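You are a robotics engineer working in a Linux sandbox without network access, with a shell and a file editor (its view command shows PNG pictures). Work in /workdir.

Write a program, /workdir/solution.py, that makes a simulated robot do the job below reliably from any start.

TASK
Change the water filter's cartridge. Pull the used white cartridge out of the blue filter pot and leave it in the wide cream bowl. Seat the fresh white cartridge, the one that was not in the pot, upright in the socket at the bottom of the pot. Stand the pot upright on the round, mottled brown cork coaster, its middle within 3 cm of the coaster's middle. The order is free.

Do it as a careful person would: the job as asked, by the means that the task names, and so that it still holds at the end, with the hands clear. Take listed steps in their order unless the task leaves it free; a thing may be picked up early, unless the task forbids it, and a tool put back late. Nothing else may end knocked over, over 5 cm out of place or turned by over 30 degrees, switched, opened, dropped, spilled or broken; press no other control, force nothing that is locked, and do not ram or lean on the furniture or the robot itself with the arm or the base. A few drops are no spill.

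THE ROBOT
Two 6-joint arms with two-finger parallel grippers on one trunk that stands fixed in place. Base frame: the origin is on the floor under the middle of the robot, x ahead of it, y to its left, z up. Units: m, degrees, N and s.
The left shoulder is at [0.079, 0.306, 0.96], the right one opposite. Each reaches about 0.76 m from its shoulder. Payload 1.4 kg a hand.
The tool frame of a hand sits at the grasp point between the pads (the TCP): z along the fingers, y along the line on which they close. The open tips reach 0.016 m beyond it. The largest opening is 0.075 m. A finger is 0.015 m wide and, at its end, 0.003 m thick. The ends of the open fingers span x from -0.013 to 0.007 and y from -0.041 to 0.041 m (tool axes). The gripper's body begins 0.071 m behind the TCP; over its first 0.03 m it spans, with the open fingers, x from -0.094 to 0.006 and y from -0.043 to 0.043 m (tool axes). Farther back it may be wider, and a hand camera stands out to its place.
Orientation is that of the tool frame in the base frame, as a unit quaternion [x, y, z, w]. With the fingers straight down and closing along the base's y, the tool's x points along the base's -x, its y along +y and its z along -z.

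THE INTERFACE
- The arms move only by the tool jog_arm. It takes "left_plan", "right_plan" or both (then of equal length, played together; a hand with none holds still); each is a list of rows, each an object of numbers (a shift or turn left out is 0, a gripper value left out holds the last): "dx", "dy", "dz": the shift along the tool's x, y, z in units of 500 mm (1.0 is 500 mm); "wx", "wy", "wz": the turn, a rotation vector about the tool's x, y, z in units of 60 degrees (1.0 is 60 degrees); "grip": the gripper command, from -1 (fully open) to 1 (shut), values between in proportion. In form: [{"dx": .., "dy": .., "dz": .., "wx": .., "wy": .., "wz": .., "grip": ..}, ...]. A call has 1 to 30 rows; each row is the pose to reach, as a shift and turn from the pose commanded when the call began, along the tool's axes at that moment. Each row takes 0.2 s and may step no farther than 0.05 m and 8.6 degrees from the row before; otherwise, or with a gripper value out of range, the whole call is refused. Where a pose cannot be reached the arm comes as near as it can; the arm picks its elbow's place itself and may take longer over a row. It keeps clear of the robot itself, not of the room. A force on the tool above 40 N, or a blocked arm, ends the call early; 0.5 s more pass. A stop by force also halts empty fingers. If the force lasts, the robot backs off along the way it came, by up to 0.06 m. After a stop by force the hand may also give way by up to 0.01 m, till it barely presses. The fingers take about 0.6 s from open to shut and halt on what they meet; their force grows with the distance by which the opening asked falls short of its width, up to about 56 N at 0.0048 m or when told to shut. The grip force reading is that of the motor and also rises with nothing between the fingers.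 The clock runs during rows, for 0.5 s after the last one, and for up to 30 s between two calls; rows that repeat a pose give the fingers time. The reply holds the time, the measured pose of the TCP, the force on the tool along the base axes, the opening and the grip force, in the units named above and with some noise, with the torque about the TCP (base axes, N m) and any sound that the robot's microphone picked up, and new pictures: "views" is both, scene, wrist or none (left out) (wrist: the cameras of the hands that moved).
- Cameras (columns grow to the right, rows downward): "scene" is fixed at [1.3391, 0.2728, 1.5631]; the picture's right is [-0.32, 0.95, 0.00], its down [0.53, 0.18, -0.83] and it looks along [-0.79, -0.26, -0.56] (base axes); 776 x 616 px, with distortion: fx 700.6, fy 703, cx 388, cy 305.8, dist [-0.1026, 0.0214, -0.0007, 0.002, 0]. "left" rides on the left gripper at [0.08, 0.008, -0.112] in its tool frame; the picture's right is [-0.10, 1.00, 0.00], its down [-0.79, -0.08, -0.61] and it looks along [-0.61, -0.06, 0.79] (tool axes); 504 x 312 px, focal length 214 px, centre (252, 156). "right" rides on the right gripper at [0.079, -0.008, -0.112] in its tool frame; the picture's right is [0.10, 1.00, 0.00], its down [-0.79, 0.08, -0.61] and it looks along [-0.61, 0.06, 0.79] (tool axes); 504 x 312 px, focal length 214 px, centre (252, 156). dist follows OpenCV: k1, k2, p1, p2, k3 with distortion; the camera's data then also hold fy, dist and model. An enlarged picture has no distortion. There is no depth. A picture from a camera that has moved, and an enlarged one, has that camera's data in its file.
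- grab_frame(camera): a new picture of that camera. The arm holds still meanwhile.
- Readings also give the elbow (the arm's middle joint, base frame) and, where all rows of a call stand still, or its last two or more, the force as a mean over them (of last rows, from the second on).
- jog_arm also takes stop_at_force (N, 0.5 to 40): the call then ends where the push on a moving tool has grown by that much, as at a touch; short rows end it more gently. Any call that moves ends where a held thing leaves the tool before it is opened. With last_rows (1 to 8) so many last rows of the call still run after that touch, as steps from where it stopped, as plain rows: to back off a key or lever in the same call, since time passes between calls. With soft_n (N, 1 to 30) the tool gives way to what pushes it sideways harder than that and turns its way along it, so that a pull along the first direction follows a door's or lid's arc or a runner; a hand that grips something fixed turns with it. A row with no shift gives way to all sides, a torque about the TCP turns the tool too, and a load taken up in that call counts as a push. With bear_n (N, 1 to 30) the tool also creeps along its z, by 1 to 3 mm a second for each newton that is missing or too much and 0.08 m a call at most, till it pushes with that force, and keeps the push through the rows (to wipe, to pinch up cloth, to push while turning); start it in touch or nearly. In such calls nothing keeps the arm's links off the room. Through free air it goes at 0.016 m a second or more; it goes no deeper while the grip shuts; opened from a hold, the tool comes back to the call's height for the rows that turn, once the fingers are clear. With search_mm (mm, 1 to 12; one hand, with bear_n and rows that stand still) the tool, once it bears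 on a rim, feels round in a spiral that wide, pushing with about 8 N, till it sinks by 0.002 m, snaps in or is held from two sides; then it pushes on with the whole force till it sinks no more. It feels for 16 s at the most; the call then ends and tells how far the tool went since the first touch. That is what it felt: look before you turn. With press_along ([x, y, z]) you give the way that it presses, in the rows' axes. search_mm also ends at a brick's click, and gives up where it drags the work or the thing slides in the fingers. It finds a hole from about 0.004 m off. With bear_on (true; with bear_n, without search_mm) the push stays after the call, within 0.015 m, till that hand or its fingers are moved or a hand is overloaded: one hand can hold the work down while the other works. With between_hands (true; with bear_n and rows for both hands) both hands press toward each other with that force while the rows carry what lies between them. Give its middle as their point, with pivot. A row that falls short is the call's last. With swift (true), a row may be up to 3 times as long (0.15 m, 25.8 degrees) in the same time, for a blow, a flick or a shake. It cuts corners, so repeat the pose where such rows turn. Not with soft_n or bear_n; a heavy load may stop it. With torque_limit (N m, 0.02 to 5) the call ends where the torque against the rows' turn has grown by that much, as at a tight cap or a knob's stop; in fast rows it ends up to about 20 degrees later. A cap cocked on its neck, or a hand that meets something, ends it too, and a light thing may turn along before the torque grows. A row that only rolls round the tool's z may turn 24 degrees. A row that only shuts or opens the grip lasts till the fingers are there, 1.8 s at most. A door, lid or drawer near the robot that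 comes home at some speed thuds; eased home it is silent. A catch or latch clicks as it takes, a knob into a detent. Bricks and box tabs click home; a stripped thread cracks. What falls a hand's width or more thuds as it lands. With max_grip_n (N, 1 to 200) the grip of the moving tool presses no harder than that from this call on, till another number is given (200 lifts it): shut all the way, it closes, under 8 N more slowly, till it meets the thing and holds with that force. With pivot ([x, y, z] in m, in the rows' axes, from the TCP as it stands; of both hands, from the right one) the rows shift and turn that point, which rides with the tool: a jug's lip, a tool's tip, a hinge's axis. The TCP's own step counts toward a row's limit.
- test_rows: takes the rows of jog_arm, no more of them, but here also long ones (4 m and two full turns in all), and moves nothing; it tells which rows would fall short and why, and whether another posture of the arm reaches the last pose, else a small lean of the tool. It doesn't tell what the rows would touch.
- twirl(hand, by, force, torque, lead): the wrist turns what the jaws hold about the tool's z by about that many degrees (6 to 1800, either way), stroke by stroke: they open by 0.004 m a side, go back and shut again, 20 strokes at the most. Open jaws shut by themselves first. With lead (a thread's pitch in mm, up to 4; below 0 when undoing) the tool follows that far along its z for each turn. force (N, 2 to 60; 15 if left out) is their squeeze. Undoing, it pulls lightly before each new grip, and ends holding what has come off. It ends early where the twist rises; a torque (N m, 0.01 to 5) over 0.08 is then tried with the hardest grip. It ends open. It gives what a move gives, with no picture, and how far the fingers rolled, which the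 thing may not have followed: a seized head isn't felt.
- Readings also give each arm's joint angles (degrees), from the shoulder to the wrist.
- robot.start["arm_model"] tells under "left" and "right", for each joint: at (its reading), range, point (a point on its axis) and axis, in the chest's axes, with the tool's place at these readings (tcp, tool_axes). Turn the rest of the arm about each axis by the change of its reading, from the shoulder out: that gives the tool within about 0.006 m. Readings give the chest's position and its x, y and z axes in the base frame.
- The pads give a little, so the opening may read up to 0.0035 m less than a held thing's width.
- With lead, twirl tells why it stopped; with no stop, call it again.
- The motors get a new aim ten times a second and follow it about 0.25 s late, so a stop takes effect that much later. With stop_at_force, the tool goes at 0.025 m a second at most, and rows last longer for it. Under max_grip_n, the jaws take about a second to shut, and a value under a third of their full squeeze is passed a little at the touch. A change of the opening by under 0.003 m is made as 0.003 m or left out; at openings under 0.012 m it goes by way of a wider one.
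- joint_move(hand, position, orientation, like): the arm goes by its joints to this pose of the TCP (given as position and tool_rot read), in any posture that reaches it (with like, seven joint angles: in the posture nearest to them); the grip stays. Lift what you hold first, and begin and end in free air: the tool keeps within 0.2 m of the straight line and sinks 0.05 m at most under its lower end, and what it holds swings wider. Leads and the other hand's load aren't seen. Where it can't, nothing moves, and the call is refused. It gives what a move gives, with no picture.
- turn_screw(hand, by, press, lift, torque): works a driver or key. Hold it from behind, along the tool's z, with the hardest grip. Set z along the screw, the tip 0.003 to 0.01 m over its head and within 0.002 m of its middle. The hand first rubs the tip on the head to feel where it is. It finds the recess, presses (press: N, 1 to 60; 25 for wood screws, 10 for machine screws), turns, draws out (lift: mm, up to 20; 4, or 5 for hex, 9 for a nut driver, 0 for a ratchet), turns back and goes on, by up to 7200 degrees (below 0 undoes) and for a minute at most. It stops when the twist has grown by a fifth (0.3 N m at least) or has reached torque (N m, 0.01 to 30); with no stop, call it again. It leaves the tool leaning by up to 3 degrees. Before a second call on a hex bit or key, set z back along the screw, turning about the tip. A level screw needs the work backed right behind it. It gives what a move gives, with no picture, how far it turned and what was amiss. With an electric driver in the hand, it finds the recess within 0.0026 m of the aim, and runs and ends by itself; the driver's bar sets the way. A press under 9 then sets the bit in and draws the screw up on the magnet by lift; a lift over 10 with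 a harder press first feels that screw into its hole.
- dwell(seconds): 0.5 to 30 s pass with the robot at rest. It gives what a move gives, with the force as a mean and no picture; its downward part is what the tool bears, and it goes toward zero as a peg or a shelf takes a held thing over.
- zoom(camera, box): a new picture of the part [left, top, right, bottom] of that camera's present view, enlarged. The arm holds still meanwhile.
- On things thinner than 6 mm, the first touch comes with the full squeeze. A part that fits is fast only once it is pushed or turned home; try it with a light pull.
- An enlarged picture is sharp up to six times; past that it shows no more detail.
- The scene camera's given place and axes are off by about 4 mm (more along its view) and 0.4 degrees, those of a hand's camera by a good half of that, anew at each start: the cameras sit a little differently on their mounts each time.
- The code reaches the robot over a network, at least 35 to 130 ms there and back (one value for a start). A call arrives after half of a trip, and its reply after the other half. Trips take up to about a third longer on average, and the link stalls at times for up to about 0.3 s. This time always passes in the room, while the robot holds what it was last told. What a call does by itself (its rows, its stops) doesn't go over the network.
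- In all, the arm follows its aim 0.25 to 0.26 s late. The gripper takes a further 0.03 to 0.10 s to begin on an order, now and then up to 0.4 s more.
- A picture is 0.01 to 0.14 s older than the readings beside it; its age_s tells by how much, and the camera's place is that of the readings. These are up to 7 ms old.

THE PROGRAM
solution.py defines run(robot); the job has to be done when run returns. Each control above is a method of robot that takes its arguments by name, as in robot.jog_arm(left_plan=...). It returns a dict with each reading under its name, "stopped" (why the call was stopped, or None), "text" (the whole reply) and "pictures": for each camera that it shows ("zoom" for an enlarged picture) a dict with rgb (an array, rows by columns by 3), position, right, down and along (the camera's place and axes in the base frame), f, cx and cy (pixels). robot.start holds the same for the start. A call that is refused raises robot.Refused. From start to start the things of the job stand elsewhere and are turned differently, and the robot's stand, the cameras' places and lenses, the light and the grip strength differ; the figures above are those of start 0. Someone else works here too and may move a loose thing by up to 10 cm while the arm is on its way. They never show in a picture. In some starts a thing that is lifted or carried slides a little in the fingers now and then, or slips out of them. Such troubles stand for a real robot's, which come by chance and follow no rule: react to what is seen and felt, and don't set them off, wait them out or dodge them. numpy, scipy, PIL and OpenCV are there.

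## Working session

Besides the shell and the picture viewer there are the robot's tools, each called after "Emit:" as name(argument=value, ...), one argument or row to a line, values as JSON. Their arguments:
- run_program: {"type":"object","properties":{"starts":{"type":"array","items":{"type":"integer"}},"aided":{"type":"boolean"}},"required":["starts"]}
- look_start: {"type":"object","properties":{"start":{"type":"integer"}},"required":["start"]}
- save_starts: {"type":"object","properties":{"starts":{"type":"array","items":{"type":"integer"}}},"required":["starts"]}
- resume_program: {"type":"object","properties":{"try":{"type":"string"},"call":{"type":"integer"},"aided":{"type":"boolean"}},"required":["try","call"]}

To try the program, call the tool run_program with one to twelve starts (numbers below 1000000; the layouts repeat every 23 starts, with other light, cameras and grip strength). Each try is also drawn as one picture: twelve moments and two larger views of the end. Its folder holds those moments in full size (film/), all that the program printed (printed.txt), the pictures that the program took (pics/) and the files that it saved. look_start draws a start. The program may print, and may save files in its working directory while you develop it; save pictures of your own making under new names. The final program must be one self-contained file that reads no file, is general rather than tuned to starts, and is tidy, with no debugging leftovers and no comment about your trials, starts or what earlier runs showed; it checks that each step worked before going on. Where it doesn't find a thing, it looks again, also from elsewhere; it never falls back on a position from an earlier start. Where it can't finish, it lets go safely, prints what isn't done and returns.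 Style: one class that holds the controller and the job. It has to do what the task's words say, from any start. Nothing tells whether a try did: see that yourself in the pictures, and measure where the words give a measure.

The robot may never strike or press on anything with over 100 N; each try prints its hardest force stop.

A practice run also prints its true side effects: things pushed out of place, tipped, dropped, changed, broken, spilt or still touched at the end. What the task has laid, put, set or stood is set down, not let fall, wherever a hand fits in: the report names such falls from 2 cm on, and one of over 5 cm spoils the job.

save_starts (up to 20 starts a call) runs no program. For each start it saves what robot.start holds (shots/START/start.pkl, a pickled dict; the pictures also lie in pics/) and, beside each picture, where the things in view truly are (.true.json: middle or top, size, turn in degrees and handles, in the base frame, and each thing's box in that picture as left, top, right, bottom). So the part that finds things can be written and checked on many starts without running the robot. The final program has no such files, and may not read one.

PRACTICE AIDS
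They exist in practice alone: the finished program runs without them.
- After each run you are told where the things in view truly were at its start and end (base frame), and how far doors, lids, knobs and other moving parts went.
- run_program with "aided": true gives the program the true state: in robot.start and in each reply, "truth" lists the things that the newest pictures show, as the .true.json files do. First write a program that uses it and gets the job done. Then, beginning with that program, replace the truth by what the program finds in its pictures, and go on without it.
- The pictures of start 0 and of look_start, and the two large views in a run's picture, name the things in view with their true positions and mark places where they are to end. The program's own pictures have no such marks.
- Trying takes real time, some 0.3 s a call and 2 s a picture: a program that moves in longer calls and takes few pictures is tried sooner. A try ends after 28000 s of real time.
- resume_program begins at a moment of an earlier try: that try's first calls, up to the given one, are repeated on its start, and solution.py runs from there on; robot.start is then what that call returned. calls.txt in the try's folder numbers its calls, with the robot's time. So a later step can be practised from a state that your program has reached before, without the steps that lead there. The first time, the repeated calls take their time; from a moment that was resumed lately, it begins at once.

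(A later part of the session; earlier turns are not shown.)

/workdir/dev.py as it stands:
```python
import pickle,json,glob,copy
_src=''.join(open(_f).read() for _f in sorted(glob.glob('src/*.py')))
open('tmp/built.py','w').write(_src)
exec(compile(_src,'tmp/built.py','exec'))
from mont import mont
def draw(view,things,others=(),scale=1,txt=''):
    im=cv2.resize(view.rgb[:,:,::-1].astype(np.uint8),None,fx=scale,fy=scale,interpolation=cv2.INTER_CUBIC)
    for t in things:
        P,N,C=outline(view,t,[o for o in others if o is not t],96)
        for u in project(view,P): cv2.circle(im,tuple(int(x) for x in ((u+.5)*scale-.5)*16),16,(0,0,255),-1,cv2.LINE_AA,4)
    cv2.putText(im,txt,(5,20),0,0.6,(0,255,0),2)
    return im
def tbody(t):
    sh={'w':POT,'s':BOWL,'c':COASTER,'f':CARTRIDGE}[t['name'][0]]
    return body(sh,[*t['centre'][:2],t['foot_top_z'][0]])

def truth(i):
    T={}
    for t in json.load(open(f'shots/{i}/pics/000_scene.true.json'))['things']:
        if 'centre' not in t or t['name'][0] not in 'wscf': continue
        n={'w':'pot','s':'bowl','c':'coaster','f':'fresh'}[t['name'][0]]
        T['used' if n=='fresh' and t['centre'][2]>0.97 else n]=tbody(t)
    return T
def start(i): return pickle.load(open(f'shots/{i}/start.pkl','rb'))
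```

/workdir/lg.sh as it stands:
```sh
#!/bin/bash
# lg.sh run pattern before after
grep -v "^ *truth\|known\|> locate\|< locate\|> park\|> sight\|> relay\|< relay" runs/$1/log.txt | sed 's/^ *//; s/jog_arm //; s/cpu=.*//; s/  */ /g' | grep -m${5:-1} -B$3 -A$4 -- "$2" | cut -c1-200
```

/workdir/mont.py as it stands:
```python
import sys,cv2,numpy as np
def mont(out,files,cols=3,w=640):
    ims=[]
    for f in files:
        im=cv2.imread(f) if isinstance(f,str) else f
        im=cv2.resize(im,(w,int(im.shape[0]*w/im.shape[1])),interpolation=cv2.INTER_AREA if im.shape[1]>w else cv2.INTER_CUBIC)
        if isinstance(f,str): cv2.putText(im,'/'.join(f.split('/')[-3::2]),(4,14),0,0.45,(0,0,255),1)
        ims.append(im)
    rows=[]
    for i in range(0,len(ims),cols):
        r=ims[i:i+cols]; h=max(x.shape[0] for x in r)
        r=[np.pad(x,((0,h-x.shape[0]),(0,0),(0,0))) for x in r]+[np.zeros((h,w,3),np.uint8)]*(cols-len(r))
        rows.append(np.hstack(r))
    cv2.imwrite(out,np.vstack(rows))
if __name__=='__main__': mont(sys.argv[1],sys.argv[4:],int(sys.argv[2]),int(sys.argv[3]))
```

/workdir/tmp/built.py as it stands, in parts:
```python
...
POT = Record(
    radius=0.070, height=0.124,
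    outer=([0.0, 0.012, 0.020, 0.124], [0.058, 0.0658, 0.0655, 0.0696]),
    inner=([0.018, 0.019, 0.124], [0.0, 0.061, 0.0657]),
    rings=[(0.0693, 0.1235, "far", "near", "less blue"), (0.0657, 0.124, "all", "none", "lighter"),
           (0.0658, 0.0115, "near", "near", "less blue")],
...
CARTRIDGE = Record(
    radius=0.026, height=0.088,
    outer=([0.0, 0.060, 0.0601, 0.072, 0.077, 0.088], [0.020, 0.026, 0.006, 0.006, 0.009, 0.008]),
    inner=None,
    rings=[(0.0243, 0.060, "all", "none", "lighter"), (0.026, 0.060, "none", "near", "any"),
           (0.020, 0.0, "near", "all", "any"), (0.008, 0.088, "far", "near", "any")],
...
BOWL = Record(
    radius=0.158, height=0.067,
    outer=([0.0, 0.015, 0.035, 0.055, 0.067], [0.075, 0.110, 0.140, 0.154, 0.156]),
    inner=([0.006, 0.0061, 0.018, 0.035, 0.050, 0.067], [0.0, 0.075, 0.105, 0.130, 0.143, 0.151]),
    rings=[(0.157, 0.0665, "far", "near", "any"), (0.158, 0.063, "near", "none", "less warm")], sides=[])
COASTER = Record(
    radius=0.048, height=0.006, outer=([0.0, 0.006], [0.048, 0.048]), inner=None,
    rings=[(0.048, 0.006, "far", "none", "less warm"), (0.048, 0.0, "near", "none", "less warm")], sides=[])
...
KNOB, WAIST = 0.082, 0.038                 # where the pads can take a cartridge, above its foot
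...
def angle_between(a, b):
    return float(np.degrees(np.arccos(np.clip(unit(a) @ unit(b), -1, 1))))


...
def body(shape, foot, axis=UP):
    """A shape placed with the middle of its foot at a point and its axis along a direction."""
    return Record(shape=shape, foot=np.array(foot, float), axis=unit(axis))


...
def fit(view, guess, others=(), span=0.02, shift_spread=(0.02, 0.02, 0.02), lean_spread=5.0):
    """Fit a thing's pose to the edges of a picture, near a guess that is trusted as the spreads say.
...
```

```bash
cd /workdir && ./lg.sh 013_start6 "socket is out of reach" 32 75 1
```

```text
#82 right n=3 t=110.5 p=[0.3038, -0.4136, 1.1329] F=[1.6, -0.3, 2.0] w=0.04 g=0.1 
> travel right ([ 0.5923 -0.196 1.106 ] z=[ 0.7518 0.147 -0.6428])
#83 right n=16 t=114.5 p=[0.5922, -0.1971, 1.1141] F=[-6.1, -0.9, -4.3] w=0.04 g=0.0 
fit[26] used d=[-0.0938 21.6295 -3.388 ] lean=2.0 sup=0.87 n=148
< sight view drop=4.0 twist=[-1.5345 -0.2998 0. ] thing=<[ 0.7154 -0.1557 0.914 ] [0. 0. 1.]> 
> choose_grip fresh plan_socket ['right']
< choose_grip {cost=1.5262, hand=right, pose=([ 0.7154 -0.1557 0.996 ] z=[ 0.8457 0.1863 -0.5 ]), height=0.0820, opening=0.0400} 
> travel right ([ 0.6816 -0.1631 1.016 ] z=[ 0.8457 0.1863 -0.5 ]) 0.0200
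#85 right n=10 t=117.4 p=[0.6789, -0.1659, 1.0226] F=[-5.5, -1.1, -1.2] w=0.04 g=0.0 
fit[27] used d=[-2.4076 0.7101 0.7806] lean=0.3 sup=0.83 n=150
< sight view drop=4.5 twist=[-1.73 -0.0169 0. ] thing=<[ 0.7126 -0.1554 0.914 ] [0. 0. 1.]> 
> choose_grip fresh plan_socket ['right'] {cost=1.5262, hand=right, pose=([ 0.7154 -0.1557 0.996 ] z=[ 0.8457 0.1863 -0.5 ]), height=0.0820, opening=0.0400}
< choose_grip {cost=1.3811, hand=right, pose=([ 0.7126 -0.1554 0.996 ] z=[ 0.8455 0.1874 -0.5 ]), height=0.0820, opening=0.0400} 
#87 right n=6 t=119.4 p=[0.698, -0.159, 1.0105] F=[-8.4, -1.7, -3.1] w=0.04 g=0.1 
#88 right n=7 t=121.4 p=[0.7145, -0.1542, 1.0028] F=[-8.4, -2.1, -2.5] w=0.04 g=0.1 
#89 right n=2 t=122.4 p=[0.7137, -0.1549, 1.0014] F=[-2.9, -0.5, -0.1] w=0.04 g=0.0 
< approach {cost=1.3811, hand=right, pose=([ 0.7126 -0.1554 0.996 ] z=[ 0.8455 0.1874 -0.5 ]), height=0.0820, opening=0.0400} 
#90 right n=3 t=123.8 p=[0.7133, -0.1546, 1.0009] F=[-6.9, -1.0, -0.3] w=0.0168 g=60.1 
> lift right
#91 right n=8 t=126.0 p=[0.6931, -0.1585, 1.0046] F=[7.6, 1.2, -0.5] w=0.0168 g=59.4 
#92 right n=7 t=128.0 p=[0.6924, -0.1589, 1.0241] F=[4.0, 1.1, 0.1] w=0.0169 g=59.9 
fit[28] used d=[ 0.664 -2.0152 1.1377] lean=3.2 sup=0.85 n=126
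< sight_load None load=<[ 0.0713 -0.0021 0.0398] [-0.8577 0.0537 -0.5113]> knob=[ 1.0103 2.2956 -2.0973] world=<[ 0.6903 -0.1611 0.9379] [-0.0079 0.0477 0.9988]> 
< pick right load=<[ 0.0713 -0.0021 0.0398] [-0.8577 0.0537 -0.5113]> knob=[ 1.0103 2.2956 -2.0973] world=<[ 0.6903 -0.1611 0.9379] [-0.0079 0.0477 0.9988]> 
> travel right ([0.4416 0.0531 1.1217] z=[ 0.5341 0.5372 -0.6528]) 0.0250
#94 right n=18 t=132.5 p=[0.4412, 0.0508, 1.1467] F=[-3.5, -4.2, -5.7] w=0.0169 g=60.5 
#95 right n=3 t=133.8 p=[0.4415, 0.0527, 1.1258] F=[-7.0, -5.1, -5.6] w=0.0168 g=60.0 
fit[29] pot d=[ 2.0397 16.5314 4.3209] lean=1.7 sup=0.72 n=113
< sight view drop=6.2 twist=[-2.5422 1.4362 0. ] thing=<[0.5023 0.1278 0.92 ] [0. 0. 1.]> 
fit[30] used d=[-0.8215 -2.9845 1.0443] lean=1.4 sup=0.88 n=121
< sight_load None load=<[ 0.0723 -0.0037 0.0372] [-0.8604 0.0776 -0.5038]> knob=[ 1.7644 2.6454 -4.1462] world=<[0.4264 0.0371 1.0412] [0.1249 0.1783 0.976 ]> 
> insert right
! insert: RuntimeError('the socket is out of reach')
! seat_fresh: RuntimeError('the socket is out of reach')
> recover
> lift right
#98 right n=8 t=136.5 p=[0.429, 0.0421, 1.1478] F=[-2.2, -1.6, -5.4] w=0.0168 g=60.3 
fit[31] used d=[ 0.8522 -1.1504 -0.0885] lean=0.4 sup=0.86 n=122
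< sight_load None load=<[ 0.0724 -0.0051 0.0371] [-0.8594 0.0837 -0.5043]> knob=[ 1.9735 1.7222 -4.2709] world=<[0.4144 0.025 1.0633] [0.1246 0.1875 0.9743]> 
> survey
fit[32] pot d=[ -0.1782 -11.1167 0.6385] lean=0.2 sup=0.89 n=222
fit[33] bowl d=[0.0189 0.0051 0.8383] lean=0.8 sup=0.99 n=95
fit[34] used d=[ 0.1204 0.0048 -0.2914] lean=0.5 sup=0.94 n=199
< survey [] 
> put right <lambda>
> travel right ([ 0.5349 -0.0594 1.0234] z=[ 0.7488 0.43 -0.5043]) 0.0200
#103 right n=13 t=140.8 p=[0.5302, -0.0576, 1.0345] F=[1.3, 1.0, 1.3] w=0.0166 g=60.2 
fit[35] used d=[ 0.3766 -0.23 0.3492] lean=0.5 sup=0.85 n=123
< sight_load None load=<[ 0.072 -0.0055 0.0371] [-0.8597 0.092 -0.5025]> knob=[ 1.508 2.0547 -4.113 ] world=<[ 0.5253 -0.0583 0.9473] [0.0018 0.0057 1. ]> 
> lower right ([ 0.5347 -0.0598 0.995 ] z=[ 0.7478 0.434 -0.5025])
#105 right n=6 t=142.7 p=[0.5346, -0.0621, 1.0193] F=[-0.7, 0.5, 1.2] w=0.0166 g=60.0 
#106 right n=3 t=143.9 p=[0.5358, -0.0611, 1.0141] F=[0.0, 0.3, 0.9] w=0.0166 g=60.2 
#107 right n=3 t=145.1 p=[0.5357, -0.0593, 1.0095] F=[-0.7, -0.5, 1.3] w=0.0166 g=60.0 
#108 right n=3 t=146.3 p=[0.5353, -0.0599, 1.0042] F=[-0.4, 0.3, 1.1] w=0.0166 g=60.0 
#109 right n=3 t=147.5 p=[0.5347, -0.0594, 1.001] F=[-0.3, 0.2, 1.8] w=0.0166 g=60.0 
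#110 right n=3 t=148.7 p=[0.5374, -0.0584, 1.0009] F=[1.5, -0.2, 2.7] w=0.0166 g=60.1 
#111 right n=3 t=149.9 p=[0.5379, -0.0583, 1.0007] F=[-1.7, -0.9, 0.9] w=0.0166 g=59.7 
< lower -0.0005 
> release right 0.9140
#112 right n=5 t=151.5 p=[0.5382, -0.0587, 1.0014] F=[1.5, 1.3, 1.0] w=0.0166 g=59.4 
#113 right n=3 t=152.9 p=[0.5382, -0.0584, 1.0012] F=[1.7, -0.4, -0.7] w=0.0396 g=0.1 
#114 right n=8 t=155.1 p=[0.5002, -0.0802, 1.026] F=[4.0, 2.2, 0.6] w=0.0396 g=0.1 
> travel right ([ 0.3045 -0.4142 1.13 ] z=[ 0.5826 -0.2717 -0.766 ])
#115 right n=17 t=159.2 p=[0.3046, -0.4146, 1.1346] F=[-0.8, 1.7, -2.4] w=0.0396 g=0.1 
> survey
fit[36] pot d=[-0.1879 0.1727 0.4939] lean=0.2 sup=0.87 n=222
fit[37] bowl d=[-0.0182 0.0356 0.7693] lean=0.8 sup=1.00 n=95
fit[38] used d=[ 1.8204 -12.4526 -0.3121] lean=0.3 sup=0.98 n=191
fit[39] used d=[ 0.0157 -0.0336 -0.2964] lean=0.5 sup=0.94 n=199
< survey [] 
> seat_fresh
> pick fresh plan_socket
> approach fresh plan_socket
> choose_grip fresh plan_socket
< choose_grip {cost=0.0525, hand=left, pose=([ 0.5373 -0.0705 0.996 ] z=[ 0.5587 -0.4334 -0.7071]), height=0.0820, opening=0.0400} 
> travel left ([ 0.5136 -0.0521 1.046 ] z=[ 0.5587 -0.4334 -0.7071])
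#120 left n=25 t=166.0 p=[0.5122, -0.0511, 1.0624] F=[-7.0, 4.9, -4.5] w=0.0402 g=0.0 
fit[40] used d=[-20.0883 -23.1841 27.94 ] lean=4.1 sup=0.25 n=186
! sight: RuntimeError('the fresh cartridge is not where it was seen')
! approach: RuntimeError('the fresh cartridge is not where it was seen')
! pick: RuntimeError('the fresh cartridge is not where it was seen')
! seat_fresh: RuntimeError('the fresh cartridge is not where it was seen')
> recover
> travel left ([0.3045 0.414 1.13 ] z=[ 0.5826 0.2717 -0.766 ])
#122 left n=25 t=171.8 p=[0.3075, 0.414, 1.1435] F=[2.4, -1.1, 1.0] w=0.0402 g=0.0 
> survey
fit[41] pot d=[0.0608 0.016 0.5283] lean=0.2 sup=0.87 n=222
fit[42] bowl d=[-0.0131 -0.0299 0.8139] lean=0.8 sup=1.00 n=95
fit[43] used d=[ 0.3152 0.5038 -0.3457] lean=0.3 sup=0.99 n=189
fit[44] used d=[ 0.0128 0.0261 -0.2964] lean=0.4 sup=0.94 n=199
< survey [] 
> seat_fresh
> pick fresh plan_socket
> approach fresh plan_socket
> choose_grip fresh plan_socket
< choose_grip {cost=0.2188, hand=left, pose=([ 0.4661 -0.0173 0.996 ] z=[ 0.7053 -0.2991 -0.6428]), height=0.0820, opening=0.0400} 
> travel left ([ 0.4661 -0.0173 1.026 ] z=[ 0.5933 -0.2476 -0.766 ])
#128 left n=21 t=178.8 p=[0.4635, -0.017, 1.0424] F=[-5.6, 3.5, -2.9] w=0.0402 g=0.0 
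fit[45] used d=[ 2.5652 4.9325 -1.8848] lean=1.1 sup=0.85 n=147
< sight view drop=10.3 twist=[0.0212 2.9825 0. ] thing=<[ 0.4706 -0.0113 0.914 ] [0. 0. 1.]> 
> choose_grip fresh plan_socket ['left']
< choose_grip {cost=0.2009, hand=left, pose=([ 0.4706 -0.0113 0.996 ] z=[ 0.655 -0.2665 -0.7071]), height=0.0820, opening=0.0400} 
> travel left ([ 0.4444 -0.0006 1.0243] z=[ 0.655 -0.2665 -0.7071]) 0.0200
#130 left n=6 t=180.9 p=[0.4446, -0.0028, 1.0301] F=[3.5, -2.0, 1.3] w=0.0402 g=0.1 
fit[46] used d=[-2.6037 -1.6321 2.2423] lean=0.3 sup=0.82 n=187
< sight view drop=12.6 twist=[-0.2562 2.7712 0. ] thing=<[ 0.468 -0.0135 0.914 ] [0. 0. 1.]> 
> choose_grip fresh plan_socket ['left'] {cost=0.2009, hand=left, pose=([ 0.4706 -0.0113 0.996 ] z=[ 0.655 -0.2665 -0.7071]), height=0.0820, opening=0.0400}
< choose_grip {cost=0.1810, hand=left, pose=([ 0.468 -0.0135 0.996 ] z=[ 0.6532 -0.2708 -0.7071]), height=0.0820, opening=0.0400} 
```

```bash
cd /workdir && ./lg.sh 013_start18 "socket is out of reach" 32 55 1
```

```text
> approach fresh plan_socket
> choose_grip fresh plan_socket
< choose_grip {cost=0.6016, hand=left, pose=([ 0.64 -0.0102 0.996 ] z=[ 0.7224 -0.3863 -0.5736]), height=0.0820, opening=0.0400} 
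> travel left ([0.5342 0.0463 1.106 ] z=[ 0.7224 -0.3863 -0.5736])
#81 left n=18 t=109.3 p=[0.5332, 0.0499, 1.1181] F=[-4.7, 3.9, -3.5] w=0.0403 g=0.1 
fit[26] used d=[ 3.8372 -4.6183 2.6398] lean=0.2 sup=0.89 n=142
< sight view drop=11.8 twist=[-1.5456 2.6498 0. ] thing=<[ 0.6435 -0.0141 0.914 ] [0. 0. 1.]> 
> choose_grip fresh plan_socket ['left']
< choose_grip {cost=0.8470, hand=left, pose=([ 0.6435 -0.0141 0.996 ] z=[ 0.7626 -0.4104 -0.5 ]), height=0.0820, opening=0.0400} 
> travel left ([0.613 0.0023 1.016 ] z=[ 0.7626 -0.4104 -0.5 ]) 0.0200
#83 left n=11 t=112.4 p=[0.6122, 0.0039, 1.0343] F=[5.1, -2.5, 3.5] w=0.0403 g=0.0 
fit[27] used d=[-3.3781 3.9781 2.7421] lean=0.4 sup=0.85 n=147
< sight view drop=14.6 twist=[-1.8327 2.4427 0. ] thing=<[ 0.6402 -0.0108 0.914 ] [0. 0. 1.]> 
> choose_grip fresh plan_socket ['left'] {cost=0.8470, hand=left, pose=([ 0.6435 -0.0141 0.996 ] z=[ 0.7626 -0.4104 -0.5 ]), height=0.0820, opening=0.0400}
< choose_grip {cost=0.8529, hand=left, pose=([ 0.6402 -0.0108 0.996 ] z=[ 0.7634 -0.4089 -0.5 ]), height=0.0820, opening=0.0400} 
#85 left n=6 t=114.3 p=[0.6262, -0.0037, 1.0187] F=[-7.5, 3.9, -2.7] w=0.0403 g=0.1 
#86 left n=6 t=116.1 p=[0.6408, -0.0113, 1.0112] F=[-7.4, 4.4, -3.1] w=0.0403 g=0.1 
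< approach {cost=0.8529, hand=left, pose=([ 0.6402 -0.0108 0.996 ] z=[ 0.7634 -0.4089 -0.5 ]), height=0.0820, opening=0.0400} 
#87 left n=3 t=117.7 p=[0.6409, -0.0113, 1.0112] F=[-5.8, 2.6, -0.4] w=0.0164 g=58.4 
> lift left
#88 left n=7 t=119.7 p=[0.6386, -0.0103, 1.0303] F=[-8.0, 5.0, -4.7] w=0.0164 g=58.5 
#89 left n=3 t=121.0 p=[0.6404, -0.0107, 1.0353] F=[-6.4, 4.2, -3.3] w=0.0164 g=58.1 
fit[28] used d=[-3.826 2.8318 3.8143] lean=4.9 sup=0.70 n=89
< sight_load None load=<[0.071 0.0007 0.0347] [-0.9048 -0.0034 -0.4259]> knob=[-3.2347 0.4131 -0.1745] world=<[ 0.6347 -0.007 0.9419] [ 0.0877 -0.0494 0.9949]> 
< pick left load=<[0.071 0.0007 0.0347] [-0.9048 -0.0034 -0.4259]> knob=[-3.2347 0.4131 -0.1745] world=<[ 0.6347 -0.007 0.9419] [ 0.0877 -0.0494 0.9949]> 
> travel left ([0.3594 0.2178 1.139 ] z=[ 0.7878 -0.2167 -0.5765]) 0.0250
#91 left n=23 t=126.5 p=[0.3639, 0.2143, 1.158] F=[1.6, -0.4, 1.1] w=0.0164 g=58.2 
fit[29] pot d=[ 3.4063 2.4016 -2.8953] lean=0.5 sup=0.78 n=98
< sight view drop=10.9 twist=[-1.905 2.9651 0. ] thing=<[0.4488 0.1967 0.92 ] [0. 0. 1.]> 
fit[30] used d=[-0.2679 -0.388 0.0405] lean=1.9 sup=0.60 n=86
< sight_load None load=<[0.071 0.0002 0.0346] [-0.8947 0.0198 -0.4462]> knob=[-2.3496 1.8699 -1.9921] world=<[0.3519 0.2172 1.069 ] [ 0.1493 -0.0119 0.9887]> 
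> insert left
! insert: RuntimeError('the socket is out of reach')
! seat_fresh: RuntimeError('the socket is out of reach')
> recover
> lift left
#94 left n=7 t=128.8 p=[0.361, 0.2152, 1.1838] F=[-2.0, -0.1, -3.8] w=0.0164 g=57.9 
fit[31] used d=[ 2.1995 -0.706 -3.7433] lean=2.8 sup=0.74 n=85
< sight_load None load=<[0.0728 0.0002 0.0386] [-0.9145 0.0045 -0.4047]> knob=[-2.2254 0.5503 5.4548] world=<[0.3512 0.2175 1.0911] [ 0.1887 -0.0405 0.9812]> 
> survey
fit[32] pot d=[-1.3254 -2.7218 0.4767] lean=0.0 sup=0.90 n=222
fit[33] bowl d=[-0.0597 -0.3657 -0.5267] lean=0.4 sup=1.00 n=95
fit[34] used d=[ 0.0684 0.269 -0.3724] lean=0.5 sup=0.96 n=189
< survey [] 
> put left <lambda>
> travel left ([ 0.6347 -0.0085 1.0242] z=[ 0.807 -0.4301 -0.4047]) 0.0200
#99 left n=27 t=135.8 p=[0.6322, -0.0061, 1.0345] F=[-5.1, 3.9, -1.8] w=0.0164 g=58.0 
fit[35] used d=[ 4.2425 -1.4628 0.1816] lean=6.8 sup=0.75 n=130
< sight_load None load=<[0.0708 0.0009 0.0426] [-0.8606 -0.0018 -0.5093]> knob=[0.2075 0.7386 0.8357] world=<[ 0.6412 -0.0099 0.9415] [-0.0987 0.0499 0.9939]> 
> lower left ([ 0.6393 -0.0112 0.9966] z=[ 0.7582 -0.4071 -0.5093])
#101 left n=7 t=137.9 p=[0.6402, -0.0118, 1.0242] F=[-7.6, 5.4, -3.6] w=0.0164 g=57.8 
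#102 left n=3 t=139.1 p=[0.6394, -0.011, 1.0206] F=[-4.5, 2.8, -1.6] w=0.0164 g=58.1 
#103 left n=3 t=140.5 p=[0.6398, -0.0117, 1.012] F=[8.3, -3.6, 3.6] w=0.0164 g=57.9 
#104 left n=3 t=141.7 p=[0.6427, -0.0122, 1.0118] F=[6.4, -3.7, 3.1] w=0.0164 g=58.3 
#105 left n=3 t=142.9 p=[0.6422, -0.0122, 1.012] F=[5.3, -1.7, 1.3] w=0.0164 g=58.0 
< lower 0.0045 
> release left 0.9140
#106 left n=5 t=144.5 p=[0.6423, -0.012, 1.0119] F=[0.4, 1.3, 0.9] w=0.0164 g=57.9 
#107 left n=3 t=145.9 p=[0.6424, -0.0118, 1.0117] F=[2.4, -0.9, -0.1] w=0.0394 g=0.1 
#108 left n=8 t=148.1 p=[0.6007, 0.0105, 1.0295] F=[5.9, -2.5, 1.4] w=0.0394 g=0.1 
> travel left ([0.3047 0.414 1.13 ] z=[ 0.5826 0.2717 -0.766 ])
#109 left n=25 t=153.8 p=[0.3071, 0.4144, 1.1421] F=[2.4, -0.6, 3.3] w=0.0394 g=0.0 
> survey
fit[36] pot d=[-0.0424 0.0576 0.413 ] lean=0.0 sup=0.91 n=222
fit[37] bowl d=[ 0.0421 0.2672 -0.8138] lean=0.5 sup=1.00 n=95
fit[38] used d=[-3.3758 0.881 -0.341 ] lean=0.3 sup=1.00 n=197
fit[39] used d=[-0.0652 -0.2187 -0.3816] lean=0.5 sup=0.96 n=189
< survey [] 
> seat_fresh
> pick fresh plan_socket
> approach fresh plan_socket
> choose_grip fresh plan_socket
< choose_grip {cost=0.6584, hand=left, pose=([ 0.6417 -0.0116 0.996 ] z=[ 0.7221 -0.3867 -0.5736]), height=0.0820, opening=0.0400} 
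> travel left ([0.5359 0.0451 1.106 ] z=[ 0.7221 -0.3867 -0.5736])
#114 left n=18 t=159.1 p=[0.533, 0.0469, 1.1183] F=[-3.2, 3.1, -3.2] w=0.0394 g=0.1 
fit[40] used d=[ 1.6666 -3.8748 0.5053] lean=0.5 sup=0.88 n=141
< sight view drop=12.2 twist=[-1.5888 2.6241 0. ] thing=<[ 0.6449 -0.015 0.914 ] [0. 0. 1.]> 
> choose_grip fresh plan_socket ['left']
< choose_grip {cost=0.9887, hand=left, pose=([ 0.6449 -0.015 0.996 ] z=[ 0.8428 -0.1993 -0.5 ]), height=0.0820, opening=0.0400} 
> travel left ([ 0.6111 -0.0071 1.016 ] z=[ 0.8428 -0.1993 -0.5 ]) 0.0200
#116 left n=10 t=162.0 p=[0.6089, -0.0034, 1.0314] F=[-4.9, 3.7, -1.9] w=0.0394 g=0.1 
fit[41] used d=[-14.9009 1.6527 16.7682] lean=0.9 sup=0.27 n=186
! sight: RuntimeError('the fresh cartridge is not where it was seen')
! approach: RuntimeError('the fresh cartridge is not where it was seen')
! pick: RuntimeError('the fresh cartridge is not where it was seen')
! seat_fresh: RuntimeError('the fresh cartridge is not where it was seen')
> recover
> travel left ([0.3047 0.414 1.13 ] z=[ 0.5826 0.2717 -0.766 ])
```

```bash
cd /workdir && python3 mont.py tmp/m.png 3 560 runs/013_start18/fit_0{28,30,31,35,41}.jpg runs/013_start6/fit_040.jpg; grep "truth filter cartridge'\|fit\[4[01]\]" runs/013_start18/log.txt | uniq | cut -c1-120; grep "truth filter cartridge'\|fit\[4[01]\]" runs/013_start6/log.txt | uniq | cut -c1-120
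```

```text
   truth filter cartridge' [0.641, -0.005, 0.958] [0.914, 1.002] {'tilt': 0}
         truth filter cartridge' [0.64, -0.004, 0.982] [0.937, 1.026] {'tilt': 1}
     truth filter cartridge' [0.359, 0.217, 1.108] [1.061, 1.154] {'tilt': 4}
       truth filter cartridge' [0.356, 0.218, 1.134] [1.088, 1.181] {'tilt': 4}
     truth filter cartridge' [0.356, 0.218, 1.134] [1.088, 1.181] {'tilt': 4}
       truth filter cartridge' [0.638, -0.002, 0.981] [0.933, 1.028] {'tilt': 6}
   truth filter cartridge' [0.643, -0.006, 0.958] [0.914, 1.002] {'tilt': 0}
        fit[40] used d=[ 1.6666 -3.8748  0.5053] lean=0.5 sup=0.88 n=141
        fit[41] used d=[-14.9009   1.6527  16.7682] lean=0.9 sup=0.27 n=186
   truth filter cartridge' [0.7, -0.041, 0.958] [0.914, 1.002] {'tilt': 0}
           truth filter cartridge' [0.7, -0.038, 0.979] [0.934, 1.023] {'tilt': 1}
         truth filter cartridge' [0.537, 0.014, 0.988] [0.944, 1.032] {'tilt': 0}
   truth filter cartridge' [0.54, 0.019, 0.958] [0.914, 1.002] {'tilt': 0}
         truth filter cartridge' [0.538, 0.018, 0.981] [0.936, 1.026] {'tilt': 2}
     truth filter cartridge' [0.351, 0.224, 1.089] [1.04, 1.139] {'tilt': 10}
       truth filter cartridge' [0.445, 0.2, 1.101] [1.057, 1.145] {'tilt': 0}
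       truth filter cartridge' [0.449, 0.198, 1.047] [1.002, 1.091] {'tilt': 1}
       truth filter cartridge' [0.445, 0.198, 1.023] [0.979, 1.068] {'tilt': 1}
     truth filter cartridge' [0.449, 0.199, 0.984] [0.94, 1.028] {'tilt': 0}
   truth filter cartridge' [0.449, 0.199, 0.984] [0.94, 1.028] {'tilt': 0}
   truth filter cartridge' [0.715, -0.159, 0.958] [0.914, 1.002] {'tilt': 0}
         truth filter cartridge' [0.693, -0.161, 0.98] [0.935, 1.026] {'tilt': 3}
     truth filter cartridge' [0.437, 0.048, 1.083] [1.034, 1.132] {'tilt': 11}
     truth filter cartridge' [0.437, 0.048, 1.083] [1.034, 1.132] {'tilt': 12}
       truth filter cartridge' [0.425, 0.037, 1.105] [1.055, 1.154] {'tilt': 12}
     truth filter cartridge' [0.425, 0.037, 1.105] [1.055, 1.155] {'tilt': 12}
       truth filter cartridge' [0.53, -0.056, 0.992] [0.948, 1.037] {'tilt': 1}
   truth filter cartridge' [0.542, -0.056, 0.958] [0.914, 1.002] {'tilt': 0}
        fit[40] used d=[-20.0883 -23.1841  27.94  ] lean=4.1 sup=0.25 n=186
    fit[41] pot d=[0.0608 0.016  0.5283] lean=0.2 sup=0.87 n=222
   truth filter cartridge' [0.471, -0.003, 0.958] [0.914, 1.002] {'tilt': 0}
         truth filter cartridge' [0.471, -0.005, 0.982] [0.937, 1.027] {'tilt': 2}
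     truth filter cartridge' [0.419, 0.156, 1.106] [1.062, 1.151] {'tilt': 1}
       truth filter cartridge' [0.507, 0.126, 1.108] [1.063, 1.153] {'tilt': 1}
       truth filter cartridge' [0.507, 0.129, 1.046] [1.001, 1.091] {'tilt': 1}
       truth filter cartridge' [0.507, 0.129, 1.024] [0.979, 1.069] {'tilt': 1}
     truth filter cartridge' [0.508, 0.131, 0.984] [0.94, 1.028] {'tilt': 0}
   truth filter cartridge' [0.508, 0.131, 0.984] [0.94, 1.028] {'tilt': 0}
```

View /workdir/tmp/m.png

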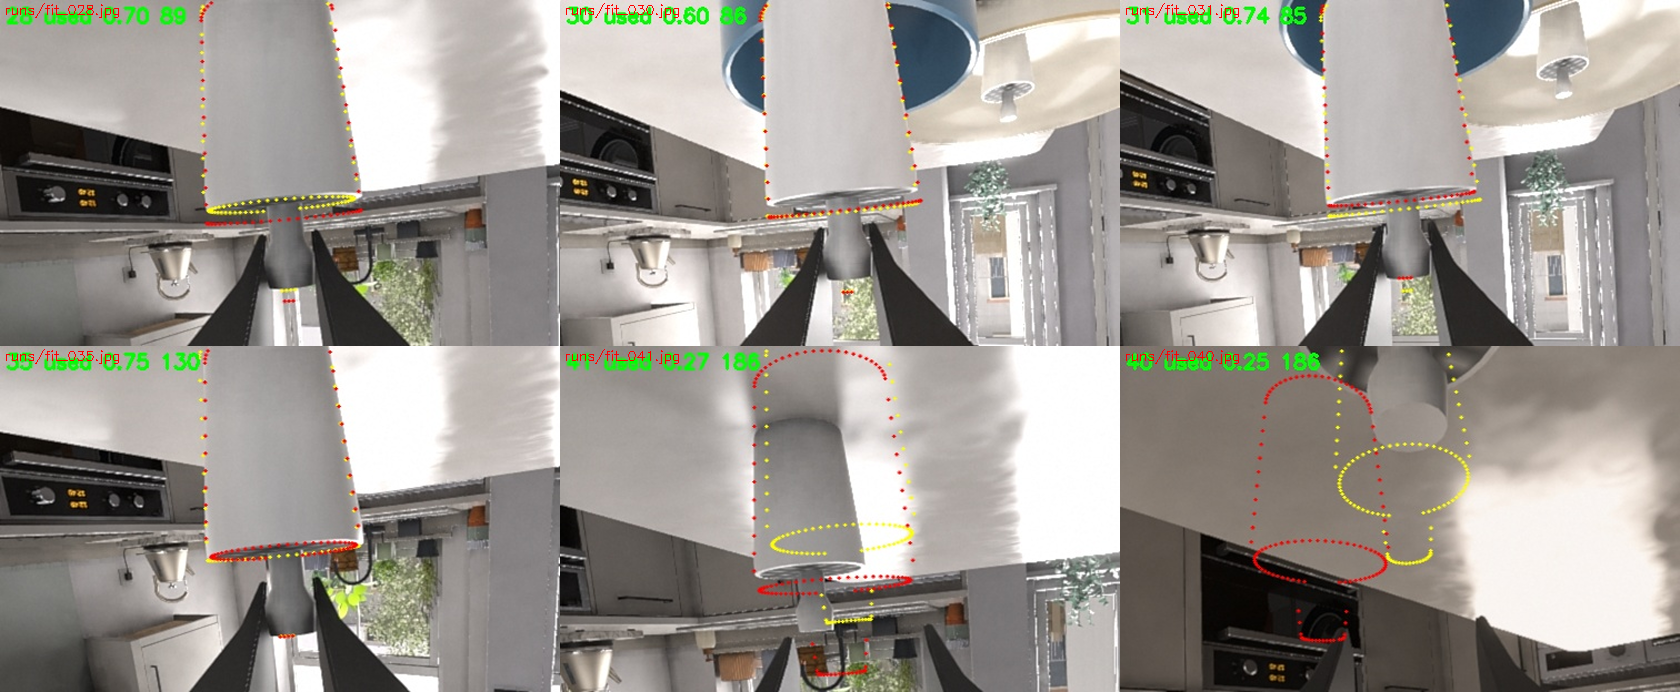

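```bash
cd /workdir && cat > t12.py <<'EOF'
from dev import *
import sys,re
np.set_printoptions(precision=1, suppress=True, linewidth=200)
def load(f):
    v,name,g,others,a,k = pickle.load(open(f,'rb'))
    v.rgb=v.rgb.astype(np.float32); v.mask=v.mask.astype(np.float32)
    def fixshape(d):
        sh=[s for s in (POT,CARTRIDGE,BOWL,COASTER) if s.radius==d['shape'].radius][0]
        return body(sh,d['foot'],d['axis'])
    return v,fixshape(g),[fixshape(o) for o in others],a,k
if __name__=='__main__':
  for f in sorted(glob.glob('runs/013_*/fit_*.pkl')):
    if 'start15' in f or 'start12' in f: continue
    v,g,o,a,k=load(f)
    if a[0]==0.012 and a[-1]==8.0:
        out=f[9:-4]
        for span in (0.012,0.0):
            s=fit(v,g,o,span,*a[1:])
            out+=f" | sup={s.support:.2f} n={s.count:3d} m={s.support*s.count:5.0f} d={(s.foot+KNOB*s.axis-g.foot-KNOB*g.axis)*1000} lean={angle_between(s.axis,g.axis):4.1f}"
        print(out)
EOF
python3 t12.py
```

```text
start0/fit_019 | sup=0.94 n=162 m=  153 d=[-0.8  2.6  1. ] lean= 2.3 | sup=0.94 n=162 m=  153 d=[-0.8  2.6  1. ] lean= 2.3
start0/fit_021 | sup=0.86 n=147 m=  127 d=[ 1.  -0.3 -0.1] lean= 0.2 | sup=0.86 n=147 m=  127 d=[ 1.  -0.3 -0.1] lean= 0.2
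start0/fit_028 | sup=0.86 n=125 m=  107 d=[-0.7  0.2 -0.3] lean= 0.7 | sup=0.86 n=125 m=  107 d=[-0.7  0.2 -0.3] lean= 0.7
start0/fit_030 | sup=0.77 n=124 m=   95 d=[-0.9 -1.3 -0.2] lean= 0.7 | sup=0.77 n=124 m=   96 d=[-0.8 -1.3 -0.3] lean= 0.7
start0/fit_031 | sup=0.79 n=122 m=   96 d=[-0.5 -1.   0.9] lean= 0.9 | sup=0.79 n=122 m=   96 d=[-0.5 -1.   0.9] lean= 0.9
start1/fit_019 | sup=0.96 n=160 m=  154 d=[-1.6  1.6  0.8] lean= 1.5 | sup=0.96 n=160 m=  154 d=[-1.6  1.6  0.8] lean= 1.5
start1/fit_021 | sup=0.92 n=159 m=  146 d=[ 0.9  0.1 -0.1] lean= 0.1 | sup=0.92 n=159 m=  146 d=[ 0.9  0.1 -0.1] lean= 0.1
start1/fit_028 | sup=0.95 n=131 m=  124 d=[-2.2 -1.8 -0.9] lean= 2.8 | sup=0.95 n=131 m=  124 d=[-2.2 -1.8 -0.9] lean= 2.8
start1/fit_030 | sup=0.73 n=129 m=   94 d=[ 1.5  0.1 -0.1] lean= 2.1 | sup=0.72 n=129 m=   93 d=[ 1.6  0.1 -0.1] lean= 2.1
start1/fit_031 | sup=0.79 n=127 m=  100 d=[ 0.5 -0.3 -0.4] lean= 2.0 | sup=0.79 n=127 m=  100 d=[ 0.5 -0.4 -0.4] lean= 2.0
start11/fit_019 | sup=0.95 n=159 m=  151 d=[-1.6 -2.1  1.1] lean= 2.9 | sup=0.95 n=159 m=  151 d=[-1.6 -2.1  1.1] lean= 2.9
start11/fit_021 | sup=0.93 n=160 m=  149 d=[ 0.9 -0.  -0. ] lean= 0.1 | sup=0.93 n=160 m=  149 d=[ 0.9 -0.  -0. ] lean= 0.1
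start11/fit_028 | sup=0.94 n=147 m=  138 d=[-0.9 -0.1  0.2] lean= 0.6 | sup=0.94 n=147 m=  138 d=[-0.9 -0.1  0.2] lean= 0.6
start11/fit_029 | sup=0.89 n=139 m=  124 d=[-0.2 -0.2  0.3] lean= 2.8 | sup=0.89 n=139 m=  124 d=[-0.2 -0.2  0.3] lean= 2.8
start11/fit_036 | sup=0.95 n=156 m=  148 d=[-3.9 -0.5 -0.3] lean= 3.0 | sup=0.94 n=156 m=  146 d=[-3.9 -0.5 -0.3] lean= 3.0
start11/fit_038 | sup=0.99 n=154 m=  153 d=[-0.4  0.3  0.1] lean= 0.2 | sup=0.99 n=154 m=  153 d=[-0.4  0.3  0.1] lean= 0.2
start11/fit_039 | sup=1.00 n=154 m=  154 d=[0.1 0.  0.3] lean= 0.0 | sup=1.00 n=154 m=  154 d=[0.1 0.  0.3] lean= 0.0
start13/fit_019 | sup=0.99 n=162 m=  161 d=[-3.5 -0.5 -0.5] lean= 1.0 | sup=0.99 n=162 m=  161 d=[-3.5 -0.5 -0.5] lean= 1.0
start13/fit_021 | sup=0.91 n=117 m=  107 d=[1.3 0.4 0.5] lean= 0.8 | sup=0.91 n=117 m=  107 d=[1.3 0.4 0.5] lean= 0.8
start13/fit_029 | sup=0.92 n=139 m=  128 d=[-1.9 -0.8 -3.4] lean= 2.4 | sup=0.92 n=139 m=  128 d=[-1.9 -0.8 -3.4] lean= 2.4
start13/fit_030 | sup=0.84 n=138 m=  116 d=[ 0.3 -0.2  3.8] lean= 0.6 | sup=0.83 n=138 m=  115 d=[ 0.3 -0.2  3.8] lean= 0.6
start13/fit_042 | sup=0.96 n=160 m=  153 d=[ 0.3 -1.5 -0.4] lean= 1.9 | sup=0.96 n=160 m=  153 d=[ 0.3 -1.5 -0.4] lean= 1.9
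start13/fit_044 | sup=0.94 n=161 m=  151 d=[-0.2  0.4  0.3] lean= 0.1 | sup=0.94 n=161 m=  151 d=[-0.2  0.4  0.3] lean= 0.1
start13/fit_045 | sup=0.98 n=161 m=  158 d=[ 0.2 -0.2 -0.1] lean= 0.1 | sup=0.98 n=161 m=  158 d=[ 0.2 -0.2 -0.1] lean= 0.1
start14/fit_043 | sup=0.92 n=140 m=  129 d=[-0.3  0.7 -2.7] lean= 2.4 | sup=0.91 n=140 m=  128 d=[-0.3  0.7 -2.7] lean= 2.4
start14/fit_045 | sup=0.84 n=141 m=  118 d=[ 0.9 -0.3 -0.4] lean= 0.1 | sup=0.84 n=141 m=  118 d=[ 0.9 -0.3 -0.4] lean= 0.1
start14/fit_059 | sup=0.93 n=130 m=  121 d=[ 0.  -1.5 -0.5] lean= 0.2 | sup=0.93 n=130 m=  121 d=[ 0.  -1.5 -0.5] lean= 0.2
start14/fit_061 | sup=0.85 n=130 m=  111 d=[-1.4 -1.   0.3] lean= 0.5 | sup=0.85 n=130 m=  111 d=[-1.4 -1.   0.3] lean= 0.5
start14/fit_062 | sup=0.77 n=129 m=   99 d=[ 0.5  0.4 -0.2] lean= 0.3 | sup=0.77 n=129 m=   99 d=[ 0.5  0.4 -0.2] lean= 0.3
start18/fit_019 | sup=0.99 n=160 m=  158 d=[-1.7  1.5 -1.1] lean= 1.6 | sup=0.99 n=160 m=  158 d=[-1.7  1.5 -1.1] lean= 1.6
start18/fit_021 | sup=0.86 n=159 m=  136 d=[ 0.5  0.1 -0.3] lean= 0.1 | sup=0.86 n=159 m=  136 d=[ 0.5  0.1 -0.3] lean= 0.1
start18/fit_028 | sup=0.70 n= 89 m=   62 d=[ 2.2 -0.7  3.4] lean= 4.9 | sup=0.66 n=130 m=   86 d=[-7.2  4.7  2.6] lean= 6.0
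start18/fit_030 | sup=0.60 n= 86 m=   52 d=[-1.5  1.9  0.3] lean= 1.9 | sup=0.53 n= 90 m=   48 d=[ 6.   0.9 -3. ] lean= 4.6
start18/fit_031 | sup=0.74 n= 85 m=   63 d=[ 5.5 -2.9 -4.4] lean= 2.8 | sup=0.74 n= 85 m=   63 d=[ 5.4 -3.  -4.4] lean= 2.8
start18/fit_035 | sup=0.75 n=130 m=   98 d=[-4.5  2.6 -0.3] lean= 6.8 | sup=0.75 n=130 m=   98 d=[-4.5  2.6 -0.3] lean= 6.8
start18/fit_048 | sup=0.81 n= 79 m=   64 d=[-0.3  2.6  0.6] lean= 2.9 | sup=0.81 n= 79 m=   64 d=[-0.3  2.6  0.6] lean= 2.9
start18/fit_049 | sup=0.95 n= 77 m=   73 d=[-0.4 -1.9 -0.6] lean= 1.3 | sup=0.95 n= 77 m=   73 d=[-0.4 -1.9 -0.6] lean= 1.3
start18/fit_056 | sup=0.97 n=158 m=  154 d=[-1.3  1.3 -0.7] lean= 2.3 | sup=0.97 n=158 m=  154 d=[-1.3  1.3 -0.7] lean= 2.3
start18/fit_058 | sup=0.85 n=157 m=  134 d=[ 0.7  0.3 -0.1] lean= 0.4 | sup=0.85 n=157 m=  134 d=[ 0.8  0.3 -0.1] lean= 0.4
start18/fit_059 | sup=0.99 n=156 m=  154 d=[-1.   0.1  0.2] lean= 0.3 | sup=0.99 n=156 m=  154 d=[-1.   0.1  0.2] lean= 0.3
start19/fit_020 | sup=0.89 n=136 m=  121 d=[-5.4 -1.   0.7] lean= 2.5 | sup=0.88 n=136 m=  120 d=[-5.4 -1.   0.7] lean= 2.4
start19/fit_022 | sup=0.78 n=126 m=   98 d=[-1.2 -1.2  0.4] lean= 4.5 | sup=0.79 n=126 m=  100 d=[-1.3 -1.1  0.4] lean= 4.6
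start19/fit_029 | sup=0.92 n=135 m=  124 d=[0.9 0.9 0.8] lean= 2.4 | sup=0.92 n=135 m=  124 d=[0.9 0.9 0.8] lean= 2.4
start19/fit_031 | sup=0.86 n=133 m=  114 d=[-2.7  0.1  0.3] lean= 1.6 | sup=0.85 n=133 m=  113 d=[-2.7  0.2  0.3] lean= 1.6
start19/fit_032 | sup=0.84 n=134 m=  112 d=[1.  0.3 0.2] lean= 0.3 | sup=0.84 n=134 m=  112 d=[1.  0.4 0.1] lean= 0.3
start4/fit_032 | sup=0.87 n=159 m=  138 d=[ 0.9 -2.4 -1.4] lean= 0.7 | sup=0.87 n=159 m=  139 d=[ 0.9 -2.4 -1.4] lean= 0.7
start4/fit_034 | sup=0.80 n=161 m=  129 d=[ 0.3 -0.5 -0.8] lean= 3.8 | sup=0.81 n=161 m=  131 d=[ 0.3 -0.5 -0.8] lean= 3.8
start4/fit_047 | sup=0.81 n= 79 m=   64 d=[ 0.4 -3.  -0.2] lean= 2.2 | sup=0.81 n= 79 m=   64 d=[ 0.3 -3.  -0.2] lean= 2.2
start4/fit_048 | sup=0.94 n= 77 m=   72 d=[-1.4 -0.3 -0.1] lean= 0.4 | sup=0.94 n= 77 m=   72 d=[-1.4 -0.3 -0.1] lean= 0.4
start4/fit_055 | sup=0.86 n=158 m=  136 d=[-2.4  0.1  2. ] lean= 1.0 | sup=0.86 n=158 m=  136 d=[-2.4  0.1  2. ] lean= 1.0
start4/fit_057 | sup=0.94 n=158 m=  148 d=[-0.4 -0.   0.4] lean= 0.1 | sup=0.94 n=158 m=  148 d=[-0.4 -0.   0.4] lean= 0.1
start4/fit_058 | sup=0.87 n=158 m=  137 d=[ 0.1  0.1 -0.3] lean= 0.3 | sup=0.87 n=158 m=  137 d=[ 0.1  0.1 -0.3] lean= 0.3
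start6/fit_019 | sup=0.97 n=160 m=  156 d=[-0.8  0.5  0.8] lean= 1.1 | sup=0.97 n=160 m=  156 d=[-0.8  0.5  0.8] lean= 1.1
start6/fit_021 | sup=0.89 n=160 m=  142 d=[0.3 1.4 0. ] lean= 0.2 | sup=0.89 n=160 m=  142 d=[0.3 1.4 0. ] lean= 0.2
start6/fit_028 | sup=0.85 n=126 m=  107 d=[-1.6  2.   1.1] lean= 3.2 | sup=0.84 n=125 m=  105 d=[-1.6  2.   1.1] lean= 3.2
start6/fit_030 | sup=0.88 n=121 m=  106 d=[-1.7 -1.1  0.8] lean= 1.4 | sup=0.88 n=121 m=  106 d=[-1.7 -1.1  0.8] lean= 1.4
start6/fit_031 | sup=0.86 n=122 m=  105 d=[ 0.4 -0.8 -0.1] lean= 0.4 | sup=0.86 n=122 m=  105 d=[ 0.4 -0.8 -0.1] lean= 0.4
start6/fit_035 | sup=0.85 n=123 m=  105 d=[0.2 0.4 0.3] lean= 0.5 | sup=0.85 n=123 m=  105 d=[0.2 0.4 0.3] lean= 0.5
start6/fit_047 | sup=0.95 n=162 m=  154 d=[-0.   0.3 -0.2] lean= 1.5 | sup=0.95 n=162 m=  154 d=[-0.   0.3 -0.2] lean= 1.5
start6/fit_049 | sup=0.96 n=162 m=  156 d=[-0.3 -0.  -0.2] lean= 0.1 | sup=0.96 n=162 m=  156 d=[-0.3 -0.  -0.2] lean= 0.1
start6/fit_050 | sup=0.99 n=162 m=  161 d=[-0.2 -0.4  0. ] lean= 0.2 | sup=0.99 n=162 m=  161 d=[-0.2 -0.4  0. ] lean= 0.2
start8/fit_026 | sup=0.60 n= 75 m=   45 d=[-0.2  0.4 -0.5] lean= 8.3 | sup=0.57 n= 75 m=   43 d=[-0.3  0.7 -0.2] lean= 8.3
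start8/fit_027 | sup=0.95 n= 79 m=   75 d=[ 1.8 -1.7 -3.9] lean= 5.5 | sup=0.95 n= 79 m=   75 d=[ 1.8 -1.7 -3.9] lean= 5.5
start8/fit_034 | sup=1.00 n= 79 m=   79 d=[-1.   1.7  0.6] lean= 2.5 | sup=1.00 n= 79 m=   79 d=[-1.   1.7  0.6] lean= 2.5
start8/fit_036 | sup=0.66 n= 80 m=   53 d=[-1.2  0.1 -1.5] lean= 0.3 | sup=0.65 n= 80 m=   52 d=[-1.3  0.3 -1.6] lean= 0.5
start8/fit_043 | sup=0.90 n= 77 m=   69 d=[ 0.1  0.1 -0.4] lean= 0.3 | sup=0.90 n= 77 m=   69 d=[ 0.1  0.1 -0.4] lean= 0.3
start8/fit_044 | sup=0.99 n= 79 m=   78 d=[-1.  -0.6 -0.3] lean= 0.6 | sup=0.99 n= 79 m=   78 d=[-1.  -0.6 -0.3] lean= 0.6
start8/fit_051 | sup=0.97 n=165 m=  160 d=[-0.8 -2.8 -5.3] lean= 2.1 | sup=0.98 n=165 m=  161 d=[-0.8 -2.8 -5.3] lean= 2.1
start8/fit_053 | sup=0.93 n=166 m=  155 d=[-0.1  0.7 -0.3] lean= 0.3 | sup=0.93 n=166 m=  155 d=[-0.1  0.7 -0.3] lean= 0.3
start8/fit_054 | sup=0.96 n=166 m=  160 d=[0. 0. 0.] lean= 0.1 | sup=0.96 n=166 m=  160 d=[0. 0. 0.] lean= 0.1
```

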